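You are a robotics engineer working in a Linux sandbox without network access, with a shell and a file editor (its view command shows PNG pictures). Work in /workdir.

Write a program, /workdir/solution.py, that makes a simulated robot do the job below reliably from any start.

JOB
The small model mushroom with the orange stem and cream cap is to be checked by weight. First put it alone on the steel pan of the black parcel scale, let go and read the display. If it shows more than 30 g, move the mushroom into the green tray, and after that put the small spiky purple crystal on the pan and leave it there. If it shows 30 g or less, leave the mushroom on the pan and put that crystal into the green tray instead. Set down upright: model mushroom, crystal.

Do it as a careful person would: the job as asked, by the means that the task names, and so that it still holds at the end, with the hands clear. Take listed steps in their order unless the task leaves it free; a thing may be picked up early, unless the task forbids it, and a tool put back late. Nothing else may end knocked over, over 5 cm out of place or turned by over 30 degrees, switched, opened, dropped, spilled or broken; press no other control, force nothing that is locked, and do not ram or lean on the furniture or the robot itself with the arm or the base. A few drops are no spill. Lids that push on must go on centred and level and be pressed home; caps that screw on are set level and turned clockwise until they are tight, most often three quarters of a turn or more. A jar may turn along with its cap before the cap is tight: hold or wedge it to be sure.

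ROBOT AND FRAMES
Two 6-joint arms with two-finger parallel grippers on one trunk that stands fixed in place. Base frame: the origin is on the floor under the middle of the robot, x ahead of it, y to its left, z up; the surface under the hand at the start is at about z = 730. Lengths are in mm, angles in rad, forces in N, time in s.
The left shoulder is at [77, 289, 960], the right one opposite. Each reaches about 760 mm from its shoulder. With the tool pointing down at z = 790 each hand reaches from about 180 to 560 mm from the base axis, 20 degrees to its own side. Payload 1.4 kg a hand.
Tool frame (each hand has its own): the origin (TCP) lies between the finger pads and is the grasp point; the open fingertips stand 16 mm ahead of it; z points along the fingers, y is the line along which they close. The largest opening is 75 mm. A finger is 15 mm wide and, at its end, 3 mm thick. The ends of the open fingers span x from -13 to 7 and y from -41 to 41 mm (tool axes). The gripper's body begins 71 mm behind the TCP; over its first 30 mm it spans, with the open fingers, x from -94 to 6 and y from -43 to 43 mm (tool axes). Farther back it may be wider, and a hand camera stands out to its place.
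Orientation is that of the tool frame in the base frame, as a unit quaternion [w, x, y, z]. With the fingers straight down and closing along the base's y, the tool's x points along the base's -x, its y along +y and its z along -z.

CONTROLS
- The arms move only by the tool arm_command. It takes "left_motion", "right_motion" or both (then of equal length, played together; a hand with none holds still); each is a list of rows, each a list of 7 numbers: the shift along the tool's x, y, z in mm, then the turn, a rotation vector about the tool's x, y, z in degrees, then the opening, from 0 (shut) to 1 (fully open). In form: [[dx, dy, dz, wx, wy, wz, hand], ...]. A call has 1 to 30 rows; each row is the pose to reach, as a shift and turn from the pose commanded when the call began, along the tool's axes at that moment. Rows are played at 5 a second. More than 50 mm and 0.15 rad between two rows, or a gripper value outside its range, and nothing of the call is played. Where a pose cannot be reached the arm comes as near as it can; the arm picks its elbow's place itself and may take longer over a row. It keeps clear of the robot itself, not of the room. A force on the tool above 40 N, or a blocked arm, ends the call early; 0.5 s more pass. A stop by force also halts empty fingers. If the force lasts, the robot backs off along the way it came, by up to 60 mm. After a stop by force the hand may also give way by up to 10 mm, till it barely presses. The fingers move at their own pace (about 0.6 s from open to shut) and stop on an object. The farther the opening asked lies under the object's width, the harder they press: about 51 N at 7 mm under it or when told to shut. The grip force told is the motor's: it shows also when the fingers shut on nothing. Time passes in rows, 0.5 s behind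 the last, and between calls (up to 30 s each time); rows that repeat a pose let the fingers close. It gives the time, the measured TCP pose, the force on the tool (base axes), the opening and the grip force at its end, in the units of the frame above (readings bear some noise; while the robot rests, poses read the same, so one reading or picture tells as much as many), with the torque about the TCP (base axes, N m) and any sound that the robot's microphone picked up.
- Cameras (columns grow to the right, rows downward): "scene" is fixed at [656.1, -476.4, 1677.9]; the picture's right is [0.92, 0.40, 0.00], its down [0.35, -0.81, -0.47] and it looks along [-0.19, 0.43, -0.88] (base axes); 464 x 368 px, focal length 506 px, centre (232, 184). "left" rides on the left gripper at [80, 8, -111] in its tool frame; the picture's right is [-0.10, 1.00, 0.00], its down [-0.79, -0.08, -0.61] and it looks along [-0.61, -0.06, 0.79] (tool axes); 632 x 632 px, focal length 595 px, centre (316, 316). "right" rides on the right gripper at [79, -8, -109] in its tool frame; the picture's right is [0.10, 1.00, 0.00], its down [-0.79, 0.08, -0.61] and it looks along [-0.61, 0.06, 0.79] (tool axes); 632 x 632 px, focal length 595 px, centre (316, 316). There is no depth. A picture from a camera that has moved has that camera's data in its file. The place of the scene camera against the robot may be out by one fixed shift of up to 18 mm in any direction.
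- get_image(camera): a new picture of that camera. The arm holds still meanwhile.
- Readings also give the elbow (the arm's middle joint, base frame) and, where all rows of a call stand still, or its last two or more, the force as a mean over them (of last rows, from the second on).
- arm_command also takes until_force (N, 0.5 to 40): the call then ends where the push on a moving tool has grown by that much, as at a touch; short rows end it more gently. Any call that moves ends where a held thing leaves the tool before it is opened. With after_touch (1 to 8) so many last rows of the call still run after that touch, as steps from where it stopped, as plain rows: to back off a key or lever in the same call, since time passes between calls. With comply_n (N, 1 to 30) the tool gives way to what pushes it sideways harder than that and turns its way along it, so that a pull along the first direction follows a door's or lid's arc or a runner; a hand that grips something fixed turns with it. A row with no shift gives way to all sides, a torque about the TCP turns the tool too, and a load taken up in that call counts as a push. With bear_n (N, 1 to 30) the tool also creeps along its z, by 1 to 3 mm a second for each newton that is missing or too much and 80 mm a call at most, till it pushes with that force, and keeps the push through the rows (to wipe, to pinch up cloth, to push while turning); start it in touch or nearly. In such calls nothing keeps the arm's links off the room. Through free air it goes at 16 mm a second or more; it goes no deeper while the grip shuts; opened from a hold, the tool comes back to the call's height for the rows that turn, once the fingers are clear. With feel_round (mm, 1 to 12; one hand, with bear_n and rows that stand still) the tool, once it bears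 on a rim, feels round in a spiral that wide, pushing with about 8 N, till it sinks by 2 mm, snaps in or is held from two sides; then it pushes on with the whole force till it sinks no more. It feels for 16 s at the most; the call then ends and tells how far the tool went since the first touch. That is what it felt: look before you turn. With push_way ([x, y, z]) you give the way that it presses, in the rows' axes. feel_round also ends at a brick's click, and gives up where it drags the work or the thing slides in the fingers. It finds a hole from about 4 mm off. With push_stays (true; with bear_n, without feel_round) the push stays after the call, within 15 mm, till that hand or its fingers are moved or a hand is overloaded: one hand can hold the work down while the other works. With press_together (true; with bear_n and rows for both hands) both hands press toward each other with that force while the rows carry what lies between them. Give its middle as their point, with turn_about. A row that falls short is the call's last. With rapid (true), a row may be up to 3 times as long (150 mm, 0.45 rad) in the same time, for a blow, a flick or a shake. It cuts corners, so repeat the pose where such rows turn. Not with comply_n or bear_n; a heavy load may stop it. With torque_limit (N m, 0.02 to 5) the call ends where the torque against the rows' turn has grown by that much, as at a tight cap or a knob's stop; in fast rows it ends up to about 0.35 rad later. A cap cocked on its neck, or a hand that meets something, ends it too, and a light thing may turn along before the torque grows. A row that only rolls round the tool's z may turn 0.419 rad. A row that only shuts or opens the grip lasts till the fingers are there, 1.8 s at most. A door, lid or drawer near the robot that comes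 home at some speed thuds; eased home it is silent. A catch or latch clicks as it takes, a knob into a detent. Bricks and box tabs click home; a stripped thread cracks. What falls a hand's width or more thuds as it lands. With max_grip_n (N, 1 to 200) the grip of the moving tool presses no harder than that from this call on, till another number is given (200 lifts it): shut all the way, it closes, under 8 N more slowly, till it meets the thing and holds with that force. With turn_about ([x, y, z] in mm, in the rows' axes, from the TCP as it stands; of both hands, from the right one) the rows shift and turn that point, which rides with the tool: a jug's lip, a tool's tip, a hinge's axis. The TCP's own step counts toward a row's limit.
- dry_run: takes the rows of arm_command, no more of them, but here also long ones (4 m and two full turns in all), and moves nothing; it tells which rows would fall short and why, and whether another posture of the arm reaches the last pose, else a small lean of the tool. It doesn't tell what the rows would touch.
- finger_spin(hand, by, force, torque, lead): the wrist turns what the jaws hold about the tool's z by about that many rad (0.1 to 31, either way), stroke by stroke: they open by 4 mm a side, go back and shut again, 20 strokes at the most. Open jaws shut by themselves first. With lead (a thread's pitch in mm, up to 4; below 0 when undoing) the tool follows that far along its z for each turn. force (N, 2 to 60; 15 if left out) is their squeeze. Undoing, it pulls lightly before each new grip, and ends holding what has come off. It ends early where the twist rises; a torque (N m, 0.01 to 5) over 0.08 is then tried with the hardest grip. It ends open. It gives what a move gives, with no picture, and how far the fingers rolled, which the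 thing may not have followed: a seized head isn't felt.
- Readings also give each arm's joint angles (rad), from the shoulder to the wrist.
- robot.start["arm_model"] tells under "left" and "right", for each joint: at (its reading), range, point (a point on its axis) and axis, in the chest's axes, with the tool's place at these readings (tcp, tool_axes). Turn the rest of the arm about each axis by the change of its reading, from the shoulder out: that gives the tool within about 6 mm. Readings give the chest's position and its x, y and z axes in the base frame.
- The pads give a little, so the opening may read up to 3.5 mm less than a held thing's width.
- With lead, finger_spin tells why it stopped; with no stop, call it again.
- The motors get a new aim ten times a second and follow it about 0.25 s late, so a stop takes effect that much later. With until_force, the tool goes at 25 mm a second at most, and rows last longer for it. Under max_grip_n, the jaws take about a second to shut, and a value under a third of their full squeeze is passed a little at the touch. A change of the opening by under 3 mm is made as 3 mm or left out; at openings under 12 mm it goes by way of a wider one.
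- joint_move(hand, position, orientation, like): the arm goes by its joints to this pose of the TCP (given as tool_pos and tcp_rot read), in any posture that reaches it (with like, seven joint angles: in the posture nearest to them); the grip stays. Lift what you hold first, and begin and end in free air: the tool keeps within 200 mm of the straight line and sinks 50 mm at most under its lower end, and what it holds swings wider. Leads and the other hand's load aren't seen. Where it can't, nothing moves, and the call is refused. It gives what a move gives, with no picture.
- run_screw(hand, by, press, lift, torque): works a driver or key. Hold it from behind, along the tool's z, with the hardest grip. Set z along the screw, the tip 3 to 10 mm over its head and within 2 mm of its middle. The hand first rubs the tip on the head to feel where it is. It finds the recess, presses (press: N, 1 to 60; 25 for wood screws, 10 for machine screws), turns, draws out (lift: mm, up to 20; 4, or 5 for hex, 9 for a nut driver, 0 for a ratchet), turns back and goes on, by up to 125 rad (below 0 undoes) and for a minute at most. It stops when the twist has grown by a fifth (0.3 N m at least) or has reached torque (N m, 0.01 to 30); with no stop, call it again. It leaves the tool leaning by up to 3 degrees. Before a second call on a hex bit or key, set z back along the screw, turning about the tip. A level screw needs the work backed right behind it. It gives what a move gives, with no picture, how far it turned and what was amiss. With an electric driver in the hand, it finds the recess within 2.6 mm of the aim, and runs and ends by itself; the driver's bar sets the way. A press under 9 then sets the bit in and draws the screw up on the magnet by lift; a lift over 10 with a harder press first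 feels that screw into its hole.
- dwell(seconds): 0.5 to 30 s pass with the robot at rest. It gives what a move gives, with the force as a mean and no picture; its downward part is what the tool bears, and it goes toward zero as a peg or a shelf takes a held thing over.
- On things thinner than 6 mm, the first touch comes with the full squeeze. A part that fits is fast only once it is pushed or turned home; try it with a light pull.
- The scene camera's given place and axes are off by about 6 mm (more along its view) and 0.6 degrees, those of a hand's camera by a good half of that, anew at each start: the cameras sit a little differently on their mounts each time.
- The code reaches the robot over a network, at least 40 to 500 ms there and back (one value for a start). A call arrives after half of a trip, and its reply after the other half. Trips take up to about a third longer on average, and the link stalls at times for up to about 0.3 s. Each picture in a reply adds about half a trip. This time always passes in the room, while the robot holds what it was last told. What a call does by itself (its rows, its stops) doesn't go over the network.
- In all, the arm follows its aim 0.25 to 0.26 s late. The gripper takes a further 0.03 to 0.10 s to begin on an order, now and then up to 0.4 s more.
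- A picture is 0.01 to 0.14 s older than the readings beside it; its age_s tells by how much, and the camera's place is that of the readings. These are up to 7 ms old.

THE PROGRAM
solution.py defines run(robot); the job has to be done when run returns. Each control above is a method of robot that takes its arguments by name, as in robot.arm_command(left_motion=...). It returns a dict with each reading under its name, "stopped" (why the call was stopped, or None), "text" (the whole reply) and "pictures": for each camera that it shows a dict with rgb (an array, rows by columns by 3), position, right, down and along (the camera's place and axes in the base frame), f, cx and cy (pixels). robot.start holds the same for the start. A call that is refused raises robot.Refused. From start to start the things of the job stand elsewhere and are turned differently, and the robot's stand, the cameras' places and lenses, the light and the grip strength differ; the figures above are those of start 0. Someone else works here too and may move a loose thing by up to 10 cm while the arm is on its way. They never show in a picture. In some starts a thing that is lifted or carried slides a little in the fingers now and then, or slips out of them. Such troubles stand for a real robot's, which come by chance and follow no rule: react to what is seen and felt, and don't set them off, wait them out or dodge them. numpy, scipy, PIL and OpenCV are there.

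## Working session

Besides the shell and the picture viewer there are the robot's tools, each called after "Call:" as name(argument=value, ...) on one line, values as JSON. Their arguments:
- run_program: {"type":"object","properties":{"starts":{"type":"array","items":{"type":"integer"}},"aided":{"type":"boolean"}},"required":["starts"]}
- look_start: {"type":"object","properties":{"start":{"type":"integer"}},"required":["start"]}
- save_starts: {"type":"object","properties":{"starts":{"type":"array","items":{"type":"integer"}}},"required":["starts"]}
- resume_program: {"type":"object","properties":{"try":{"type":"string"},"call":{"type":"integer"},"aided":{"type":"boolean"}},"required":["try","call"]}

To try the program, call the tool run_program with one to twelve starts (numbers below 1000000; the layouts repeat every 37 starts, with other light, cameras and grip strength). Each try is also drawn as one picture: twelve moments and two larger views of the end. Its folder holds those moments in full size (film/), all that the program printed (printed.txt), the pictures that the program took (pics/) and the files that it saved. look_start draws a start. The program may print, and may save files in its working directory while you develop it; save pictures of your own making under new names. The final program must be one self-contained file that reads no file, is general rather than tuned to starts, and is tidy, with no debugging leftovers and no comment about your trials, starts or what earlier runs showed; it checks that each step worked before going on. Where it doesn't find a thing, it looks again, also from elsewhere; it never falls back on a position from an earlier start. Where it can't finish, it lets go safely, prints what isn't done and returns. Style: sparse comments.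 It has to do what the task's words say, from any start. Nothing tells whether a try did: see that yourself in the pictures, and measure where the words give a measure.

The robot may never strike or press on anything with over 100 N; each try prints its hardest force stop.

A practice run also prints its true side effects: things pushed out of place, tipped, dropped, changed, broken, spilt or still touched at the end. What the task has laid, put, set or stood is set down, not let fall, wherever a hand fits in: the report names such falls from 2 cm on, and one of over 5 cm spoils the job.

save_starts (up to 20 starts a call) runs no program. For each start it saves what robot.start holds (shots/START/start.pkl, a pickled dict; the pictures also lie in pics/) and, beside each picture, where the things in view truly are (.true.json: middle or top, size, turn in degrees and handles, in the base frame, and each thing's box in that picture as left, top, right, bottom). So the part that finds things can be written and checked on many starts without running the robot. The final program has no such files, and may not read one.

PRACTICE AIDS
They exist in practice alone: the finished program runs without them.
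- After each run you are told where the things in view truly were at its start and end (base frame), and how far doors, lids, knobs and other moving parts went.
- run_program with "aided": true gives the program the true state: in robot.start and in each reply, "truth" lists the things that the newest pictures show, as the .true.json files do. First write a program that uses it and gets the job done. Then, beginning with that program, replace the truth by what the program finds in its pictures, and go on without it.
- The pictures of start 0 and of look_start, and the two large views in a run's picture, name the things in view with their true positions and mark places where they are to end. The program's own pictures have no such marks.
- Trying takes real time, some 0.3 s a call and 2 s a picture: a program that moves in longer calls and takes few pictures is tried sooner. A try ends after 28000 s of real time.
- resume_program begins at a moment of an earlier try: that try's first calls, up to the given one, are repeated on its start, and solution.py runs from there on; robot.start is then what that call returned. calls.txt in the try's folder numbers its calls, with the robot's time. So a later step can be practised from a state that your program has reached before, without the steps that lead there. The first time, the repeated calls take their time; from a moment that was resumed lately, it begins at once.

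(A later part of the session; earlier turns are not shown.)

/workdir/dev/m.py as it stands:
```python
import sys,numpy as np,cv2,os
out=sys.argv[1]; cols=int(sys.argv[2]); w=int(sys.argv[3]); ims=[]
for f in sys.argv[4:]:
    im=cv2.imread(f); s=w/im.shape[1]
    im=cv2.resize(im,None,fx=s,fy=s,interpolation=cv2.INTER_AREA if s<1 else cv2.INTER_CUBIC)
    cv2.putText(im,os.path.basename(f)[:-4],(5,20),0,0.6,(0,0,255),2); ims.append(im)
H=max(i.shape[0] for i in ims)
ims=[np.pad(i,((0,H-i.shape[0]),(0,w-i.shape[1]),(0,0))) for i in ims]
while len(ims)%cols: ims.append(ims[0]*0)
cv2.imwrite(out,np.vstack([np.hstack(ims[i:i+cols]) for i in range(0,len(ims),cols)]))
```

```bash
cd /workdir; head -42 runs/004_start6/printed.txt | cut -c1-100; ls runs/004_start6/pics/*.png | xargs -n1 basename | tr '\n' ' '
```

```text
right t 1.2 err [ 1.6  0.5 -5.4] [0.1 1.1 0. ] None [-1.6, 1.9, -2.7] 74.9 []
right t 4.4 err [-4.1  0.1  5.2] [-0.1 -0.5  0.1] None [-3.4, -3.3, -3.0] 74.9 []
right t 6.7 err [-1.7 -2.3  1.3] [-0.2 -0.2 -0.2] None [-8.9, -3.2, 0.7] 74.9 []
    [([566.0, -159.0, 761.0], 62.0, 0), ([446.0, -36.0, 751.0], -18.0, 0)]
left t 10.4 err [-3.1  0.8  2.7] [0.2 0.1 0.2] None [-9.5, 3.5, 0.2] 74.9 []
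right t 11.7 err [1.8 1.1 1.7] [-0.2 -0.2 -0.1] None [-8.0, -2.0, 2.4] 74.9 []
right t 12.7 err [3.  1.  2.3] [ 0.4 -0.3  0.1] None [-1.5, -0.4, 0.6] 74.9 []
    [([566.0, -159.0, 761.0], 62.0, 0), ([446.0, -36.0, 751.0], -18.0, 0)]
grip 46.7 23.7 [570.4, -157.8, 780.1] None
    [([566.0, -161.0, 761.0], 62.0, 0), ([446.0, -36.0, 751.0], -18.0, 0)]
right t 17.9 err [ -4.9  -1.  -17.1] [-0.2  1.9  0.3] None [-1.0, -1.1, -4.0] 46.7 []
    [([556.0, -164.0, 793.0], 62.0, 3), ([446.0, -36.0, 751.0], -18.0, 0)]
left t 21.6 err [ 6.3 -1.3 -2.5] [-0.1 -0.2 -0.1] None [4.2, -0.3, 0.0] 74.9 []
right t 24.3 err [ 5.1 -0.2 14.9] [ 0.  -1.4 -1.1] None [-8.5, -8.8, -0.5] 46.4 []
    [([459.0, 106.0, 823.0], 106.0, 6), ([446.0, -36.0, 751.0], -18.0, 0)]
right t 27.4 err [0.1 0.6 2.4] [ 0.1 -0.2  0.4] None [-5.3, -4.5, 1.7] 46.4 []
    [([453.0, 107.0, 791.0], 108.0, 5), ([446.0, -36.0, 751.0], -18.0, 0)]
right t 29.0 err [1.2 1.1 1.7] [ 0.  -0.1  0.4] None [-0.8, -0.5, 1.3] 46.4 []
    [([454.0, 107.0, 780.0], 108.0, 5), ([446.0, -36.0, 751.0], -18.0, 0)]
right t 30.5 err [2.2 3.3 5.3] [ 0.8 -0.4  0.1] None [-2.5, -2.7, 4.1] 46.4 []
    [([455.0, 110.0, 780.0], 108.0, 5), ([446.0, -36.0, 751.0], -18.0, 0)]
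right t 32.2 err [5.6 7.3 9.4] [ 2.  -1.5  0.2] None [0.5, -0.8, 4.2] 46.4 []
    [([460.0, 114.0, 780.0], 108.0, 5), ([446.0, -36.0, 751.0], -18.0, 0)]
right t 34.1 err [ 4.8  7.7 12.9] [ 2.1 -1.5 -0. ] None [-2.1, -0.9, 5.4] 46.4 []
    [([460.0, 114.0, 780.0], 107.0, 5), ([446.0, -36.0, 751.0], -18.0, 0)]
right t 36.0 err [ 5.3  6.8 16.1] [ 1.9 -1.4 -0.1] None [-3.5, -4.1, 8.8] 46.4 []
    [([460.0, 114.0, 780.0], 107.0, 5), ([446.0, -36.0, 751.0], -18.0, 0)]
    [([460.0, 114.0, 780.0], 107.0, 5), ([446.0, -36.0, 751.0], -18.0, 0)]
grip 74.9 0.1 [449.1, 109.1, 768.6] None
    [([461.0, 114.0, 779.0], 107.0, 0), ([446.0, -36.0, 751.0], -18.0, 0)]
right t 40.4 err [ -3.8  -6.5 -17.4] [-2.9  2.  -0.4] None [5.6, 5.5, -0.6] 74.9 []
    [([461.0, 113.0, 779.0], 107.0, 0), ([446.0, -36.0, 751.0], -18.0, 0)]
right t 44.0 err [-1.3 -3.2 -2.6] [-0.7  0.7 -0.4] None [2.1, 1.2, 0.3] 74.9 []
right t 46.6 err [12.9 -7.7 41.1] [-3.7 -5.7 -0.5] None [-6.7, -0.3, 9.3] 74.9 []
left t 49.5 err [-5.8  4.5  0.1] [ 0.5  0.6 -0.5] None [-1.0, 2.2, 1.1] 74.9 []
left t 51.0 err [ 1.7 -1.2  0.5] [ 0.   0.2 -0. ] None [-5.3, 5.2, 1.1] 74.9 []
    [([461.0, 113.0, 779.0], 107.0, 0), ([446.0, -36.0, 751.0], -18.0, 0)]
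left t 52.5 err [1.8 0.9 2.2] [ 0.1 -0.4  0.2] None [-4.8, 5.0, 2.2] 74.9 []
left t 53.5 err [ 1.9 -0.9  0.1] [-0.2 -0.3  0.1] None [0.1, 1.4, 1.1] 74.9 []
    [([461.0, 113.0, 779.0], 107.0, 0), ([446.0, -36.0, 751.0], -18.0, 0)]
grip 29.3 23.2 [447.3, -37.5, 750.8] None
    [([461.0, 113.0, 779.0], 107.0, 0), ([445.0, -37.0, 751.0], -18.0, 0)]
000_left.png 000_right.png 000_scene.png 005_right.png 010_right.png 011_left.png 013_right.png 014_left.png 017_right.png 018_left.png 022_right.png 023_left.png 025_left.png 027_left.png 030_left.png 032_left.png 034_left.png 037_left.png 038_right.png 040_right.png 041_left.png 043_right.png 044_left.png 046_scene.png 052_left.png 056_left.png 057_right.png 060_left.png 061_right.png 063_left.png 064_right.png 066_left.png 069_left.png 073_left.png 077_left.png 078_right.png 081_left.png 082_right.png 084_left.png 085_right.png 087_left.png 090_left.png 095_left.png 098_left.png 099_right.png 102_left.png 103_right.png 105_left.png 106_right.png 108_left.png 111_left.png 
```

```bash
cd /workdir/runs/004_start6/pics; python3 /workdir/dev/m.py /workdir/view/a.png 4 480 013_right.png 014_left.png 017_right.png 018_left.png 027_left.png 037_left.png 040_right.png 044_left.png 056_left.png 060_left.png 061_right.png 063_left.png
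```

```text
(no output)
```

View /workdir/view/a.png

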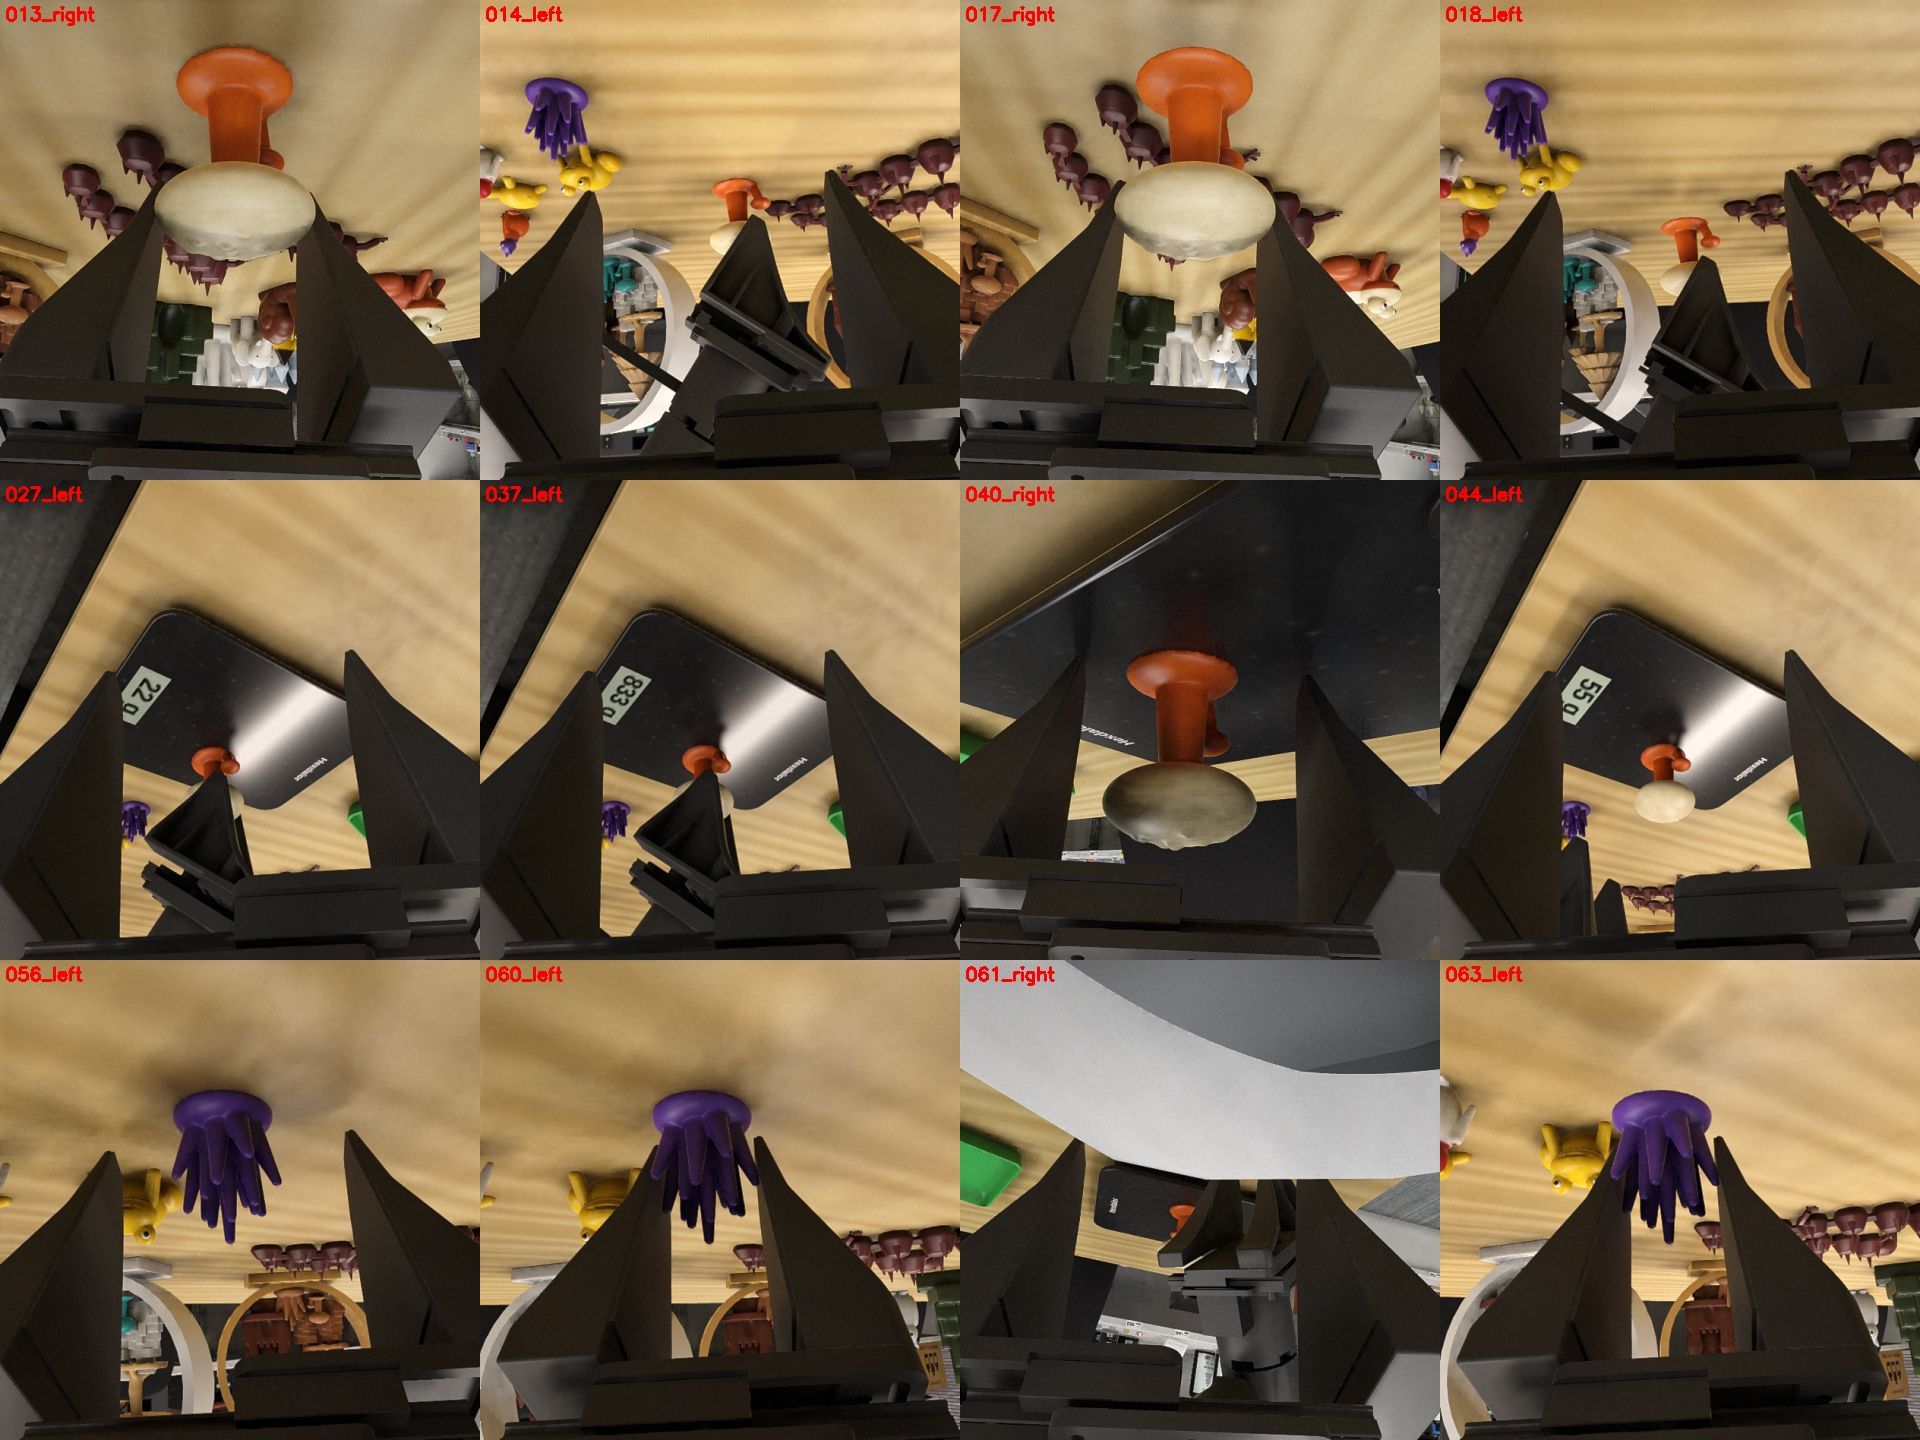

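```bash
cd /workdir; cat > dev/kin.py <<'E'
import numpy as np
from scipy.spatial.transform import Rotation as Rot
UP = np.array([0.0, 0.0, 1.0])
norm = np.linalg.norm
def wrap(a): return (a + np.pi) % (2 * np.pi) - np.pi
def quat_mat(q): return Rot.from_quat([q[1],q[2],q[3],q[0]]).as_matrix()
class Chain:
    """Closed-form kinematics; joints: yaw, shoulder, elbow, pitch, swing, roll."""

    USED = [0, 1, 3, 4, 5, 6]

    def __init__(self, model, chest):
        pts = np.array(model["point"])[self.USED] + chest
        axes = np.array(model["axis"])[self.USED]
        tcp = np.array(model["tcp"]) + chest
        rot = Rot.from_matrix(np.array(model["tool_axes"]).T).as_matrix()
        self.base = np.array([*pts[0, :2], pts[1, 2]])
        self.offset = norm(pts[1] - self.base)
        self.upper, self.fore = norm(pts[2] - pts[1]), norm(pts[3] - pts[2])
        self.neck = norm(np.cross(pts[4] - pts[3], axes[4]))
        wrist = pts[4] - axes[4] * ((pts[4] - pts[3]) @ axes[4])
        self.tool = rot.T @ (tcp - wrist)
        q = self.solve(tcp, rot)
        side = np.array([-np.sin(q[0]), np.cos(q[0]), 0])
        own = [UP, -side, side, side, np.cross(wrist - pts[3], side), rot[:, 2]]
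        self.sign = np.sign(np.sum(axes * own, axis=1))
        self.zero = q - self.sign * np.array(model["at"])[self.USED]
        ends = self.zero[:, None] + self.sign[:, None] * np.array(model["range"])[self.USED]
        self.low, self.high = ends.min(1), ends.max(1)

    def from_reading(self, angles):
        return self.zero + self.sign * np.array(angles)[self.USED]

    def solve(self, p, rot):
        w = p - rot @ self.tool - self.base
        yaw = np.arctan2(w[1], w[0])
        out = np.array([np.cos(yaw), np.sin(yaw), 0])
        side = np.array([-out[1], out[0], 0])
        z = rot[:, 2]
        swing = np.arcsin(np.clip(z @ side, -1, 1))
        dip = np.arctan2(z @ out, -z[2]) - np.pi / 2
        r = w @ out - self.offset - self.neck * np.cos(dip)
        h = w[2] - self.neck * np.sin(dip)
        c = (r * r + h * h - self.upper ** 2 - self.fore ** 2) / (2 * self.upper * self.fore)
        elbow = np.arccos(max(c, -1)) if c < 1 else -np.arccosh(c)
        shoulder = np.arctan2(h, r) + np.arctan2(self.fore * np.sin(elbow), self.upper + self.fore * np.cos(elbow))
        back = np.sin(dip) * out - np.cos(dip) * UP
        roll = np.arctan2(-rot[:, 1] @ back, rot[:, 0] @ back)
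        return np.array([yaw, shoulder, elbow, shoulder - elbow - dip, swing, roll])

    def links(self, q):
        out = np.array([np.cos(q[0]), np.sin(q[0]), 0])
        side = np.array([-out[1], out[0], 0])
        slopes = np.array([q[1], q[1] - q[2], q[1] - q[2] - q[3]])
        ways = np.cos(slopes)[:, None] * out + np.sin(slopes)[:, None] * UP
        steps = ways * np.array([[self.upper], [self.fore], [self.neck]])
        joints = self.base + self.offset * out + np.cumsum(steps, axis=0)
        z = np.cos(q[4]) * ways[2] + np.sin(q[4]) * side
        back = np.sin(slopes[2]) * out - np.cos(slopes[2]) * UP
        across = np.cos(q[4]) * side - np.sin(q[4]) * ways[2]
        c, s = np.cos(q[5]), np.sin(q[5])
        return joints, np.array([c * back + s * across, c * across - s * back, z]).T

    def pose(self, q):
        joints, rot = self.links(q)
        return joints[2] + rot @ self.tool, rot
E
cat > dev/t1.py <<'E'
import sys,pickle; sys.path.insert(0,'dev')
from kin import *
np.set_printoptions(precision=3,suppress=True,linewidth=150)
L=pickle.load(open('runs/004_start6/log.pkl','rb'))
for h in('left','right'):
    c=Chain(L[0]['arm_model'][h],np.array(L[0]['chest position']))
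    print(c.base,c.offset,c.upper,c.fore,c.neck,c.tool,c.sign,c.zero,c.low,c.high,sep='\n')
    E=[]
    for r in L:
        if h+'_tool_pos' not in r: continue
        q=c.from_reading(r[h+'_joint angles']); p,R=c.pose(q)
        E.append([*(p-r[h+'_tool_pos']),*np.degrees(Rot.from_matrix(R@quat_mat(r[h+'_tcp_rot']).T).as_rotvec()),np.abs(c.solve(p,R)-q).max()])
    print(np.abs(E).max(0),np.mean(E,0))
E
python3 dev/t1.py
python3 - <<'E'
import cv2,numpy as np
d='/workdir/runs/004_start6/pics/'
def crop(f,x,y,s): return cv2.resize(cv2.imread(f)[y:y+s,x:x+s][::-1,::-1],(500,500),interpolation=cv2.INTER_CUBIC)
cv2.imwrite('/workdir/view/a.png',np.hstack([crop(d+'017_right.png',150,40,320),crop(d+'022_right.png',150,40,320),crop(d+'040_right.png',140,190,320),crop('/workdir/runs/003_start6/pics/010_left.png',270,360,150)]))
E
```

```text
[ 60.1 300.  960.1]
20.000249998437507
263.98390102428584
252.28733618634132
74.05575480286178
[ 44.033  -0.032 166.313]
[-1. -1.  1.  1.  1. -1.]
[ 0.     1.571 -0.24   0.24  -1.571 -0.   ]
[-3.019 -0.489 -0.205 -1.296 -1.536 -2.06 ]
[2.583 3.107 2.814 1.776 1.536 2.059]
[0.631 0.932 0.766 0.152 0.135 0.143 0.   ] [ 0.128 -0.077  0.016 -0.008 -0.002 -0.001  0.   ]
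[  60.1 -300.   960.1]
20.04819193842677
263.9798477156921
252.20384612451892
74.00847458337448
[ 43.966  -0.02  166.303]
[ 1. -1.  1.  1. -1.  1.]
[ 0.     1.571 -0.24   0.24   1.571  0.   ]
[-2.583 -0.489 -0.205 -1.296 -1.536 -2.059]
[3.02  3.107 2.814 1.776 1.536 2.06 ]
[0.568 0.567 0.53  0.145 0.097 0.139 0.   ] [ 0.185  0.284  0.075  0.029 -0.034  0.021  0.   ]
```

View /workdir/view/a.png

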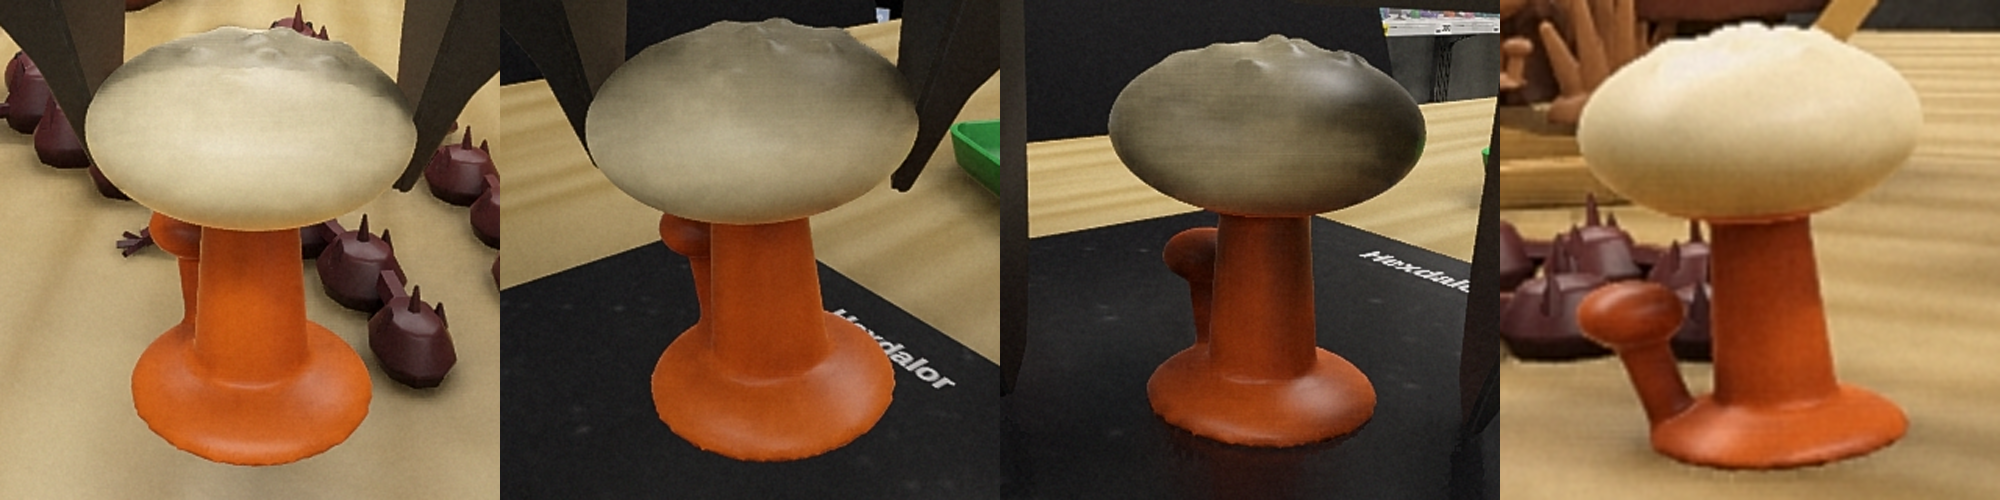

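```bash
cd /workdir; cat > dev/base1.py <<'E'
import pickle
def tool_rot(az,tilt):
    return Rot.from_euler('z',az,degrees=True).as_matrix()@Rot.from_euler('y',-tilt,degrees=True).as_matrix()@np.diag([-1.,1,-1])
LOG=[]
class A:
    def __init__(s,robot,h):
        s.r=robot; s.h=h; st=robot.start; s.last=st
        s.c=Chain(st['arm_model'][h],np.array(st['chest position']))
        s.aim=s.pose(); s.g=1
    def pose(s): return np.array(s.last[s.h+'_tool_pos']),quat_mat(s.last[s.h+'_tcp_rot'])
    def q(s): return s.c.from_reading(s.last[s.h+'_joint angles'])
    def move(s,p,R,step=30,ang=0.12,**k):
        p=np.array(p,float); p0,R0=s.aim
        q=s.c.solve(p,R)
        if (q<s.c.low+0.03).any() or (q>s.c.high-0.03).any() or q[2]<0.05: print('skip',p,np.round(q,2)); return
        d=R0.T@(p-p0); w=Rot.from_matrix(R0.T@R).as_rotvec()
        n=int(max(1,np.ceil(norm(d)/step),np.ceil(norm(w)/ang)))
        rows=[[*map(float,d*(i+1)/n),*map(float,np.degrees(w)*(i+1)/n),s.g] for i in range(n)]
        q0=s.q(); qa0=s.c.solve(p0,R0)
        s.last=r=s.r.arm_command(**{s.h+'_motion':rows},**k); s.aim=(p,R)
        LOG.append(dict(kind='move',h=s.h,q0=q0,qa0=qa0,qa=q,q=s.q(),aim=s.aim,r=r))
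        if r['stopped']: print(r['stopped'])
        return r
    def img(s,cam=None):
        r=s.r.get_image(camera=cam or s.h)
        LOG.append(dict(kind='img',h=cam or s.h,pic=r['pictures'][cam or s.h],truth=r.get('truth'),r=s.last,q=s.q()))
E
cat dev/kin.py dev/base1.py > solution.py; cat >> solution.py <<'E'
def run(robot):
    T={t['name']:t for t in robot.start['truth']}
    m=np.array(T['model mushroom']['centre']); c=np.array(T['model crystal']['centre']); s=np.array(T['parcel scale']['centre']); t=np.array(T['finished parts tray']['centre'])
    L=A(robot,'left'); R=A(robot,'right')
    LOG.append(dict(kind='start',r=robot.start))
    def look(a,p,az,tilt): 
        if a.move(p,tool_rot(az,tilt)): a.img()
    p=R.pose()[0]
    R.move([p[0],p[1],1020],tool_rot(0,20))
    R.move([330,-500,1020],tool_rot(0,20))
    for d,az,tilt in (([-80,0,210],0,0),([-60,0,160],0,15),([0,0,120],-20,10),([-30,120,200],-60,0),([40,50,200],-80,10),([90,0,130],-15,30)):
        look(L,s+d,az,tilt)
    u=t-[60,300,740]; u/=norm(u); az=np.degrees(np.arctan2(u[1],u[0]))
    look(L,t-u*100+[0,0,110],az,40); look(L,t-u*40+[0,0,90],az,42); look(L,t-u*35+[0,0,60],az,42)
    look(L,c+[0,60,200],-80,10)
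    look(L,c+[0,0,60],-50,35)
    L.move(c+[0,60,200],tool_rot(-50,20))
    L.move([300,400,950],tool_rot(0,10))
    look(R,[330,-330,1020],20,15)
    R.move([300,-180,1020],tool_rot(0,20))
    look(R,[300,-150,960],-30,0)
    for d,az,tilt in (([-120,-150,200],45,0),([-60,-120,130],50,20),([0,-30,120],45,38),([0,-30,80],45,38)):
        look(R,s+d,az,tilt)
    R.move([400,-100,960],tool_rot(0,20))
    look(R,m+[0,60,190],-70,10)
    look(R,m+[0,20,80],-70,30)
    R.img('scene')
    pickle.dump(LOG,open('log.pkl','wb'))
E
```

```text
(no output)
```

Call:
run_program(starts=[2,7,12,15], aided=true)

```text
start 2: the program ran to its end; ended at 44 s after 40 calls; force stops 0; side effects: none; picture: runs/005_start2/film.png
truly, at the start (base frame, mm): model mushroom middle [527.0, -200.0, 761.0], turned 128.0 degrees; parcel scale pan top [468.0, 90.0, 748.0], turned -90.0 degrees; finished parts tray middle [666.0, 160.0, 740.0], turned 46.0 degrees; model crystal middle [501.0, -38.0, 751.0], turned -23.0 degrees; parcel scale tare button middle [364.0, 35.0, 749.0], slid to -0.0 (shut 0.0, open 2.0); ring diorama middle [450.0, -365.0, 829.0], turned -142.0 degrees; parcel scale middle [450.0, 90.0, 739.0], turned -90.0 degrees; model cat middle [370.0, -268.0, 750.0], turned -126.0 degrees; model penguin middle [385.0, -150.0, 747.0], turned -144.0 degrees; model turtle middle [386.0, -208.0, 738.0], turned -121.0 degrees; model frog middle [450.0, -160.0, 745.0], turned -142.0 degrees; first jointed lizard sixth link middle [610.0, -248.0, 735.0], turned to -14.0 degrees (shut -30.0, open 30.0); second jointed lizard sixth link middle [645.0, -280.0, 735.0], turned to -14.0 degrees (shut -30.0, open 30.0)
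truly, at the end (base frame, mm): model mushroom middle [527.0, -200.0, 761.0], turned 128.0 degrees; parcel scale pan top [468.0, 90.0, 748.0], turned -90.0 degrees; finished parts tray middle [666.0, 160.0, 740.0], turned 46.0 degrees; model crystal middle [501.0, -38.0, 751.0], turned -23.0 degrees; model frog middle [450.0, -160.0, 745.0], turned -142.0 degrees; first jointed lizard sixth link middle [610.0, -248.0, 735.0], turned to -14.0 degrees (shut -30.0, open 30.0); first jointed lizard fifth link middle [638.0, -236.0, 736.0], turned to -22.0 degrees (shut -30.0, open 30.0); first jointed lizard fourth link middle [660.0, -217.0, 736.0], turned to -16.0 degrees (shut -30.0, open 30.0); first jointed lizard third link middle [674.0, -192.0, 737.0], turned to 8.0 degrees (shut -30.0, open 30.0); second jointed lizard sixth link middle [645.0, -280.0, 735.0], turned to -14.0 degrees (shut -30.0, open 30.0); first jointed lizard second link middle [687.0, -165.0, 738.0], turned to 18.0 degrees (shut -30.0, open 30.0); model cat middle [370.0, -268.0, 750.0], turned -126.0 degrees; ring diorama middle [450.0, -365.0, 829.0], turned -142.0 degrees; second jointed lizard fifth link middle [672.0, -279.0, 735.0], turned to -22.0 degrees (shut -30.0, open 30.0); first jointed lizard first link middle [706.0, -142.0, 738.0], turned to 14.0 degrees (shut -30.0, open 30.0); second jointed lizard fourth link middle [698.0, -269.0, 736.0], turned to -16.0 degrees (shut -30.0, open 30.0)
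truly, parts that move: parcel scale tare button slides from 0 (shut) to 2 (open) mm: -0 at the start, -0 to -0 on the way, -0 at the end; first jointed lizard sixth link turns from -30 (shut) to 30 (open) degrees: -14 at the start, -14 to -14 on the way, -14 at the end; second jointed lizard sixth link turns from -30 (shut) to 30 (open) degrees: -14 at the start, -14 to -14 on the way, -14 at the end; first jointed lizard first link turns from -30 (shut) to 30 (open) degrees: 14 at the start, 14 to 14 on the way, 14 at the end; first jointed lizard second link turns from -30 (shut) to 30 (open) degrees: 18 at the start, 18 to 18 on the way, 18 at the end; first jointed lizard third link turns from -30 (shut) to 30 (open) degrees: 8 at the start, 8 to 8 on the way, 8 at the end; first jointed lizard fourth link turns from -30 (shut) to 30 (open) degrees: -16 at the start, -16 to -16 on the way, -16 at the end; first jointed lizard fifth link turns from -30 (shut) to 30 (open) degrees: -22 at the start, -22 to -22 on the way, -22 at the end
skip [501.  22. 951.] [-0.58  0.06 -0.77  2.28 -0.13  0.81]
skip [501.  22. 951.] [-0.55  0.4  -0.14  1.78 -0.11  0.3 ]
skip [ 527. -140.  951.] [ 0.3   0.24 -0.45  2.25 -0.17  1.52]

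start 7: the program ran to its end; ended at 61 s after 43 calls; force stops 0; side effects: none; picture: runs/005_start7/film.png
truly, at the start (base frame, mm): model mushroom middle [513.0, -217.0, 761.0], turned -165.0 degrees; parcel scale pan top [418.0, 90.0, 748.0], turned -90.0 degrees; finished parts tray middle [651.0, 166.0, 740.0], turned -61.0 degrees; model crystal middle [361.0, -68.0, 751.0], turned 142.0 degrees; ring diorama middle [400.0, -365.0, 829.0], turned -142.0 degrees; parcel scale tare button middle [314.0, 35.0, 749.0], slid to -0.0 (shut 0.0, open 2.0); parcel scale middle [400.0, 90.0, 739.0], turned -90.0 degrees; model cat middle [319.0, -268.0, 750.0], turned -126.0 degrees; model turtle middle [336.0, -208.0, 738.0], turned -121.0 degrees; model penguin middle [335.0, -150.0, 747.0], turned -144.0 degrees; model frog middle [400.0, -160.0, 745.0], turned -142.0 degrees; first jointed lizard sixth link middle [560.0, -248.0, 735.0], turned to -14.0 degrees (shut -30.0, open 30.0)
truly, at the end (base frame, mm): model mushroom middle [513.0, -217.0, 761.0], turned -165.0 degrees; parcel scale pan top [418.0, 90.0, 748.0], turned -90.0 degrees; finished parts tray middle [651.0, 166.0, 740.0], turned -61.0 degrees; model crystal middle [361.0, -68.0, 751.0], turned 142.0 degrees; first jointed lizard sixth link middle [560.0, -248.0, 735.0], turned to -14.0 degrees (shut -30.0, open 30.0); first jointed lizard fifth link middle [587.0, -236.0, 736.0], turned to -22.0 degrees (shut -30.0, open 30.0); first jointed lizard fourth link middle [610.0, -217.0, 736.0], turned to -16.0 degrees (shut -30.0, open 30.0); first jointed lizard third link middle [624.0, -192.0, 737.0], turned to 8.0 degrees (shut -30.0, open 30.0); model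 frog middle [400.0, -160.0, 745.0], turned -142.0 degrees; second jointed lizard sixth link middle [595.0, -280.0, 735.0], turned to -14.0 degrees (shut -30.0, open 30.0); first jointed lizard second link middle [637.0, -165.0, 738.0], turned to 18.0 degrees (shut -30.0, open 30.0); second jointed lizard fifth link middle [622.0, -279.0, 735.0], turned to -22.0 degrees (shut -30.0, open 30.0); first jointed lizard first link middle [656.0, -142.0, 738.0], turned to 14.0 degrees (shut -30.0, open 30.0); second jointed lizard fourth link middle [648.0, -269.0, 736.0], turned to -16.0 degrees (shut -30.0, open 30.0); second jointed lizard third link middle [669.0, -251.0, 737.0], turned to 8.0 degrees (shut -30.0, open 30.0); model turtle middle [336.0, -208.0, 738.0], turned -121.0 degrees
truly, parts that move: parcel scale tare button slides from 0 (shut) to 2 (open) mm: -0 at the start, -0 to -0 on the way, -0 at the end; first jointed lizard sixth link turns from -30 (shut) to 30 (open) degrees: -14 at the start, -14 to -14 on the way, -14 at the end; second jointed lizard sixth link turns from -30 (shut) to 30 (open) degrees: -14 at the start, -14 to -14 on the way, -14 at the end; first jointed lizard first link turns from -30 (shut) to 30 (open) degrees: 14 at the start, 14 to 14 on the way, 14 at the end; first jointed lizard second link turns from -30 (shut) to 30 (open) degrees: 18 at the start, 18 to 18 on the way, 18 at the end; first jointed lizard third link turns from -30 (shut) to 30 (open) degrees: 8 at the start, 8 to 8 on the way, 8 at the end; first jointed lizard fourth link turns from -30 (shut) to 30 (open) degrees: -16 at the start, -16 to -16 on the way, -16 at the end; first office chair seat turns from 0 (shut) to 360 (open) degrees: -0 at the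 start, -0 to -0 on the way, -0 at the end
skip [ 513. -157.  951.] [ 0.28  0.59  0.23  1.92 -0.17  1.5 ]

start 12: the program ran to its end; ended at 51 s after 43 calls; force stops 0; side effects: none; picture: runs/005_start12/film.png
truly, at the start (base frame, mm): model mushroom middle [453.0, -237.0, 761.0], turned -15.0 degrees; parcel scale pan top [418.0, 90.0, 748.0], turned -90.0 degrees; finished parts tray middle [647.0, 122.0, 740.0], turned -166.0 degrees; model crystal middle [428.0, -61.0, 751.0], turned -142.0 degrees; ring diorama middle [400.0, -365.0, 829.0], turned -142.0 degrees; parcel scale middle [400.0, 90.0, 739.0], turned -90.0 degrees; parcel scale tare button middle [314.0, 35.0, 749.0], slid to -0.0 (shut 0.0, open 2.0); model cat middle [320.0, -268.0, 750.0], turned -126.0 degrees; model turtle middle [336.0, -208.0, 738.0], turned -121.0 degrees; model penguin middle [335.0, -150.0, 747.0], turned -144.0 degrees; model frog middle [400.0, -160.0, 745.0], turned -142.0 degrees; first jointed lizard sixth link middle [560.0, -248.0, 735.0], turned to -14.0 degrees (shut -30.0, open 30.0); second jointed lizard sixth link middle [595.0, -280.0, 735.0], turned to -14.0 degrees (shut -30.0, open 30.0); second jointed lizard fifth link middle [622.0, -279.0, 735.0], turned to -22.0 degrees (shut -30.0, open 30.0); first jointed lizard fifth link middle [588.0, -236.0, 736.0], turned to -22.0 degrees (shut -30.0, open 30.0); ring diorama middle [720.0, -380.0, 829.0], turned -145.0 degrees
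truly, at the end (base frame, mm): model mushroom middle [512.0, -304.0, 761.0], turned -15.0 degrees; parcel scale pan top [418.0, 90.0, 748.0], turned -90.0 degrees; finished parts tray middle [647.0, 122.0, 740.0], turned -166.0 degrees; model crystal middle [428.0, -61.0, 751.0], turned -142.0 degrees; model frog middle [400.0, -160.0, 745.0], turned -142.0 degrees; first jointed lizard sixth link middle [560.0, -248.0, 735.0], turned to -14.0 degrees (shut -30.0, open 30.0); model turtle middle [336.0, -208.0, 738.0], turned -121.0 degrees; ring diorama middle [400.0, -365.0, 829.0], turned -142.0 degrees; model penguin middle [335.0, -150.0, 747.0], turned -144.0 degrees; first jointed lizard fifth link middle [588.0, -236.0, 736.0], turned to -22.0 degrees (shut -30.0, open 30.0); model cat middle [320.0, -268.0, 750.0], turned -126.0 degrees; first jointed lizard fourth link middle [610.0, -217.0, 736.0], turned to -16.0 degrees (shut -30.0, open 30.0); second jointed lizard sixth link middle [595.0, -280.0, 735.0], turned to -14.0 degrees (shut -30.0, open 30.0); first jointed lizard third link middle [624.0, -192.0, 737.0], turned to 8.0 degrees (shut -30.0, open 30.0); second jointed lizard fifth link middle [622.0, -279.0, 735.0], turned to -22.0 degrees (shut -30.0, open 30.0); first jointed lizard second link middle [637.0, -165.0, 738.0], turned to 18.0 degrees (shut -30.0, open 30.0)
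truly, parts that move: parcel scale tare button slides from 0 (shut) to 2 (open) mm: -0 at the start, -0 to -0 on the way, -0 at the end; first jointed lizard sixth link turns from -30 (shut) to 30 (open) degrees: -14 at the start, -14 to -14 on the way, -14 at the end; second jointed lizard sixth link turns from -30 (shut) to 30 (open) degrees: -14 at the start, -14 to -14 on the way, -14 at the end; second jointed lizard fifth link turns from -30 (shut) to 30 (open) degrees: -22 at the start, -22 to -22 on the way, -22 at the end; first jointed lizard fifth link turns from -30 (shut) to 30 (open) degrees: -22 at the start, -22 to -22 on the way, -22 at the end; first jointed lizard second link turns from -30 (shut) to 30 (open) degrees: 18 at the start, 18 to 18 on the way, 18 at the end; first jointed lizard first link turns from -30 (shut) to 30 (open) degrees: 14 at the start, 14 to 14 on the way, 14 at the end; first jointed lizard third link turns from -30 (shut) to 30 (open) degrees: 8 at the start, 8 to 8 on the way, 8 at the end
skip [428.  -1. 951.] [-0.7   0.57  0.2   1.81 -0.11  0.68]

start 15: the program ran to its end; ended at 46 s after 40 calls; force stops 0; side effects: none; picture: runs/005_start15/film.png
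truly, at the start (base frame, mm): model mushroom middle [464.0, -277.0, 761.0], turned -105.0 degrees; parcel scale pan top [468.0, 40.0, 748.0], turned -90.0 degrees; finished parts tray middle [666.0, -1.0, 740.0], turned 158.0 degrees; model crystal middle [505.0, -84.0, 751.0], turned -159.0 degrees; ring diorama middle [450.0, -415.0, 829.0], turned -142.0 degrees; parcel scale tare button middle [364.0, -15.0, 749.0], slid to -0.0 (shut 0.0, open 2.0); model cat middle [369.0, -318.0, 750.0], turned -126.0 degrees; parcel scale middle [450.0, 40.0, 739.0], turned -90.0 degrees; model turtle middle [386.0, -258.0, 738.0], turned -121.0 degrees; model penguin middle [385.0, -200.0, 747.0], turned -144.0 degrees; model frog middle [450.0, -210.0, 745.0], turned -142.0 degrees
truly, at the end (base frame, mm): model mushroom middle [525.0, -219.0, 761.0], turned -97.0 degrees; parcel scale pan top [468.0, 40.0, 748.0], turned -90.0 degrees; finished parts tray middle [666.0, -1.0, 740.0], turned 158.0 degrees; model crystal middle [505.0, -84.0, 751.0], turned -159.0 degrees; model frog middle [450.0, -210.0, 745.0], turned -142.0 degrees; model turtle middle [386.0, -258.0, 738.0], turned -121.0 degrees; model penguin middle [385.0, -200.0, 747.0], turned -144.0 degrees; model cat middle [369.0, -318.0, 750.0], turned -126.0 degrees; ring diorama middle [450.0, -415.0, 829.0], turned -142.0 degrees; first jointed lizard sixth link middle [610.0, -298.0, 735.0], turned to -14.0 degrees (shut -30.0, open 30.0); first jointed lizard fifth link middle [637.0, -286.0, 736.0], turned to -22.0 degrees (shut -30.0, open 30.0); second jointed lizard sixth link middle [645.0, -330.0, 735.0], turned to -14.0 degrees (shut -30.0, open 30.0); first jointed lizard fourth link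 middle [660.0, -267.0, 736.0], turned to -16.0 degrees (shut -30.0, open 30.0); first jointed lizard third link middle [674.0, -242.0, 737.0], turned to 8.0 degrees (shut -30.0, open 30.0); second jointed lizard fifth link middle [672.0, -329.0, 735.0], turned to -22.0 degrees (shut -30.0, open 30.0); first jointed lizard second link middle [687.0, -215.0, 738.0], turned to 18.0 degrees (shut -30.0, open 30.0)
truly, parts that move: parcel scale tare button slides from 0 (shut) to 2 (open) mm: -0 at the start, -0 to -0 on the way, -0 at the end; first jointed lizard sixth link turns from -30 (shut) to 30 (open) degrees: -14 at the start, -14 to -14 on the way, -14 at the end; first jointed lizard first link turns from -30 (shut) to 30 (open) degrees: 14 at the start, 14 to 14 on the way, 14 at the end; first jointed lizard second link turns from -30 (shut) to 30 (open) degrees: 18 at the start, 18 to 18 on the way, 18 at the end; first jointed lizard third link turns from -30 (shut) to 30 (open) degrees: 8 at the start, 8 to 8 on the way, 8 at the end; first jointed lizard fourth link turns from -30 (shut) to 30 (open) degrees: -16 at the start, -16 to -16 on the way, -16 at the end; first jointed lizard fifth link turns from -30 (shut) to 30 (open) degrees: -22 at the start, -22 to -22 on the way, -22 at the end; second jointed lizard first link turns from -30 (shut) to 30 (open) degrees: 14 at the start, 14 to 14 on the way, 14 at the end
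skip [490.  90. 939.] [-0.48  0.59  0.28  1.77 -0.14  0.91]
skip [505. -24. 951.] [-0.65 -0.07 -1.    2.37 -0.12  0.74]
skip [505. -24. 951.] [-0.62  0.13 -0.64  2.   -0.08  0.24]
```

```bash
cd /workdir; cat > dev/t2.py <<'E'
import sys,pickle,glob; sys.path.insert(0,'dev')
from kin import *
np.set_printoptions(precision=1,suppress=True,linewidth=170)
for d in sorted(glob.glob('runs/005*')):
  L=pickle.load(open(d+'/log.pkl','rb'))
  for h in('left','right'):
    M=[e for e in L if e['kind']=='move' and e['h']==h]
    lag=np.array([e['qa']-e['q'] for e in M])*1000; mv=np.array([e['q']-e['q0'] for e in M])*1000
    s=''
    for j in range(6):
        up=lag[mv[:,j]>30,j]; dn=lag[mv[:,j]<-30,j]
        s+=' | %5.1f %5.1f'%(np.median(up) if len(up) else np.nan,np.median(dn) if len(dn) else np.nan)
    print(d[-8:],h[0],s)
    if d.endswith('t7') and h=='left':
        for a,b,e in zip(lag,mv,M): print(a,np.round(b), np.round(e['q'][2],2), e['r'][h+'_tool_pos']-e['aim'][0])
  for e in L:
    if e['kind']=='img' and d[-2:] in('12','15'):
        print(e['h'][0],e['r']['time_s'],[int(t['centre'][0]) for t in e['truth'] if t['name']=='model mushroom'],end=';')
  print()
E
python3 dev/t2.py; cd runs/005_start12/pics; python3 /workdir/dev/m.py /workdir/view/a.png 6 316 $(ls *.png | grep -v 000_ | head -18)
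```

```text
_start12 l  |   2.7  -2.1 |  14.1 -10.9 |   4.4  -8.3 |   5.4  -5.2 |   8.1  -5.9 |   6.1  -6.0
_start12 r  |   0.7  -5.4 |   9.5  -8.6 |   3.4  -7.4 |   4.5  -4.3 |   5.3  -5.1 |   4.6  -7.6
l 3.7 [453];l 5.4 [453];l 7.1 [453];l 9.3 [453];l 11.2 [453];l 14.2 [453];l 15.9 [453];l 17.6 [453];l 19.1 [453];l 22.2 [453];r 30.2 [453];r 34.5 [453];r 37.8 [453];r 39.7 [453];r 41.5 [453];r 43.0 [453];r 48.6 [453];r 50.4 [490];s 50.4 [512];
_start15 l  |   3.9  -2.8 |  17.8 -14.0 |  -1.5  -9.4 |   6.7  -5.6 |   9.2  -4.8 |   7.1  -6.6
_start15 r  |   5.3  -4.8 |   9.5  -8.7 |   6.7  -4.8 |   4.5  -3.5 |   7.2  -6.4 |   7.7  -5.3
l 4.0 [464];l 5.8 [464];l 7.4 [464];l 9.6 [464];l 12.2 [464];l 13.8 [464];l 15.4 [464];l 16.8 [464];l 19.1 [464];r 25.8 [464];r 30.0 [464];r 33.2 [464];r 35.0 [464];r 36.8 [464];r 38.2 [464];r 43.7 [464];r 45.5 [507];s 45.5 [525];
5_start2 l  |   2.2  -4.5 |   9.9 -13.8 |   8.3 -12.8 |   4.6  -5.5 |   6.2  -3.7 |   3.1  -1.8
5_start2 r  |   1.7  -2.2 |   6.7 -13.4 |   0.4 -10.4 |   3.1  -3.4 |   8.2  -7.0 |   6.7  -4.9

5_start7 l  |   2.1  -4.2 |   1.9 -15.3 |   3.1 -12.5 |   0.9  -7.2 |   7.3  -5.2 |   2.8  -5.4
[ -5.3 -11.7   0.4   0.6   4.8  -5.4] [ -56.  -96.   77. -166.    6.  -58.] 1.25 [0.8 1.  3.5]
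[-2.2 11.7 10.4 -9.   3.9 -0.7] [ -43.   80.  314. -422.  157.  -28.] 1.57 [ 0.7 -0.2 -1.3]
[  3.9 -15.3 -12.5  13.7  -6.2   2.8] [  92. -264. -232.  -19. -112.  430.] 1.34 [ 0.3 -0.3  2.6]
[ 1.6 11.9 10.  -5.3 -0.2  1.8] [180. 210.  16. 389. -40. 874.] 1.35 [ 1.  -1.5 -1.6]
[ -6.6 -16.6  -7.6   4.2  -5.8  -1.5] [ -51. -204. -339.   15. -138.  286.] 1.01 [0.8 3.9 4.5]
[-3.1 -8.5  3.3 -5.   7.3 -2.6] [  -50.    -6.   334.  -748.   236. -1145.] 1.35 [ 1.4 -0.1  5.2]
[  7.  -25.2   2.8 -15.4  -9.2   4.9] [ 241.    4.  141. -327.  -89.  177.] 1.49 [-0.3 -2.2 10.8]
[  2.  -20.9 -18.   13.8  -5.2   2.9] [   5. -230. -264.   -5.   -4.    2.] 1.22 [-0.5 -0.6  5.9]
[ 4.  -8.  -2.4 -6.9 -7.2  2.9] [ -2. -86. -19. -49.   2.   0.] 1.2 [-1.4 -1.   2.8]
[-2.3 -2.5  5.2 -2.3 -4.6  4.9] [-586.  210. -401. 1191.  -98.  572.] 0.8 [1.8 0.4 1.9]
[ -8.9 -11.1  10.3  -7.5   9.9  -8.7] [  -65.    71.   778. -1180.    89.  -572.] 1.58 [ 4.6 -1.4  7.6]
[ -0.    6.3 -15.5  10.4  -4.1   0.9] [  84.  114. -441.  843.  -21.   76.] 1.14 [-0.7  1.1 -6.5]
[  2.1  -9.9 -12.    4.1  -3.7   3.9] [1166.  513.  593.   92.  -37.  292.] 1.73 [-1.5 -1.1 -0.4]
5_start7 r  |   3.7  -2.4 |   5.1 -11.5 |   8.8  -9.1 |   2.3 -10.2 |   5.4  -4.3 |   8.0  -3.7
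```

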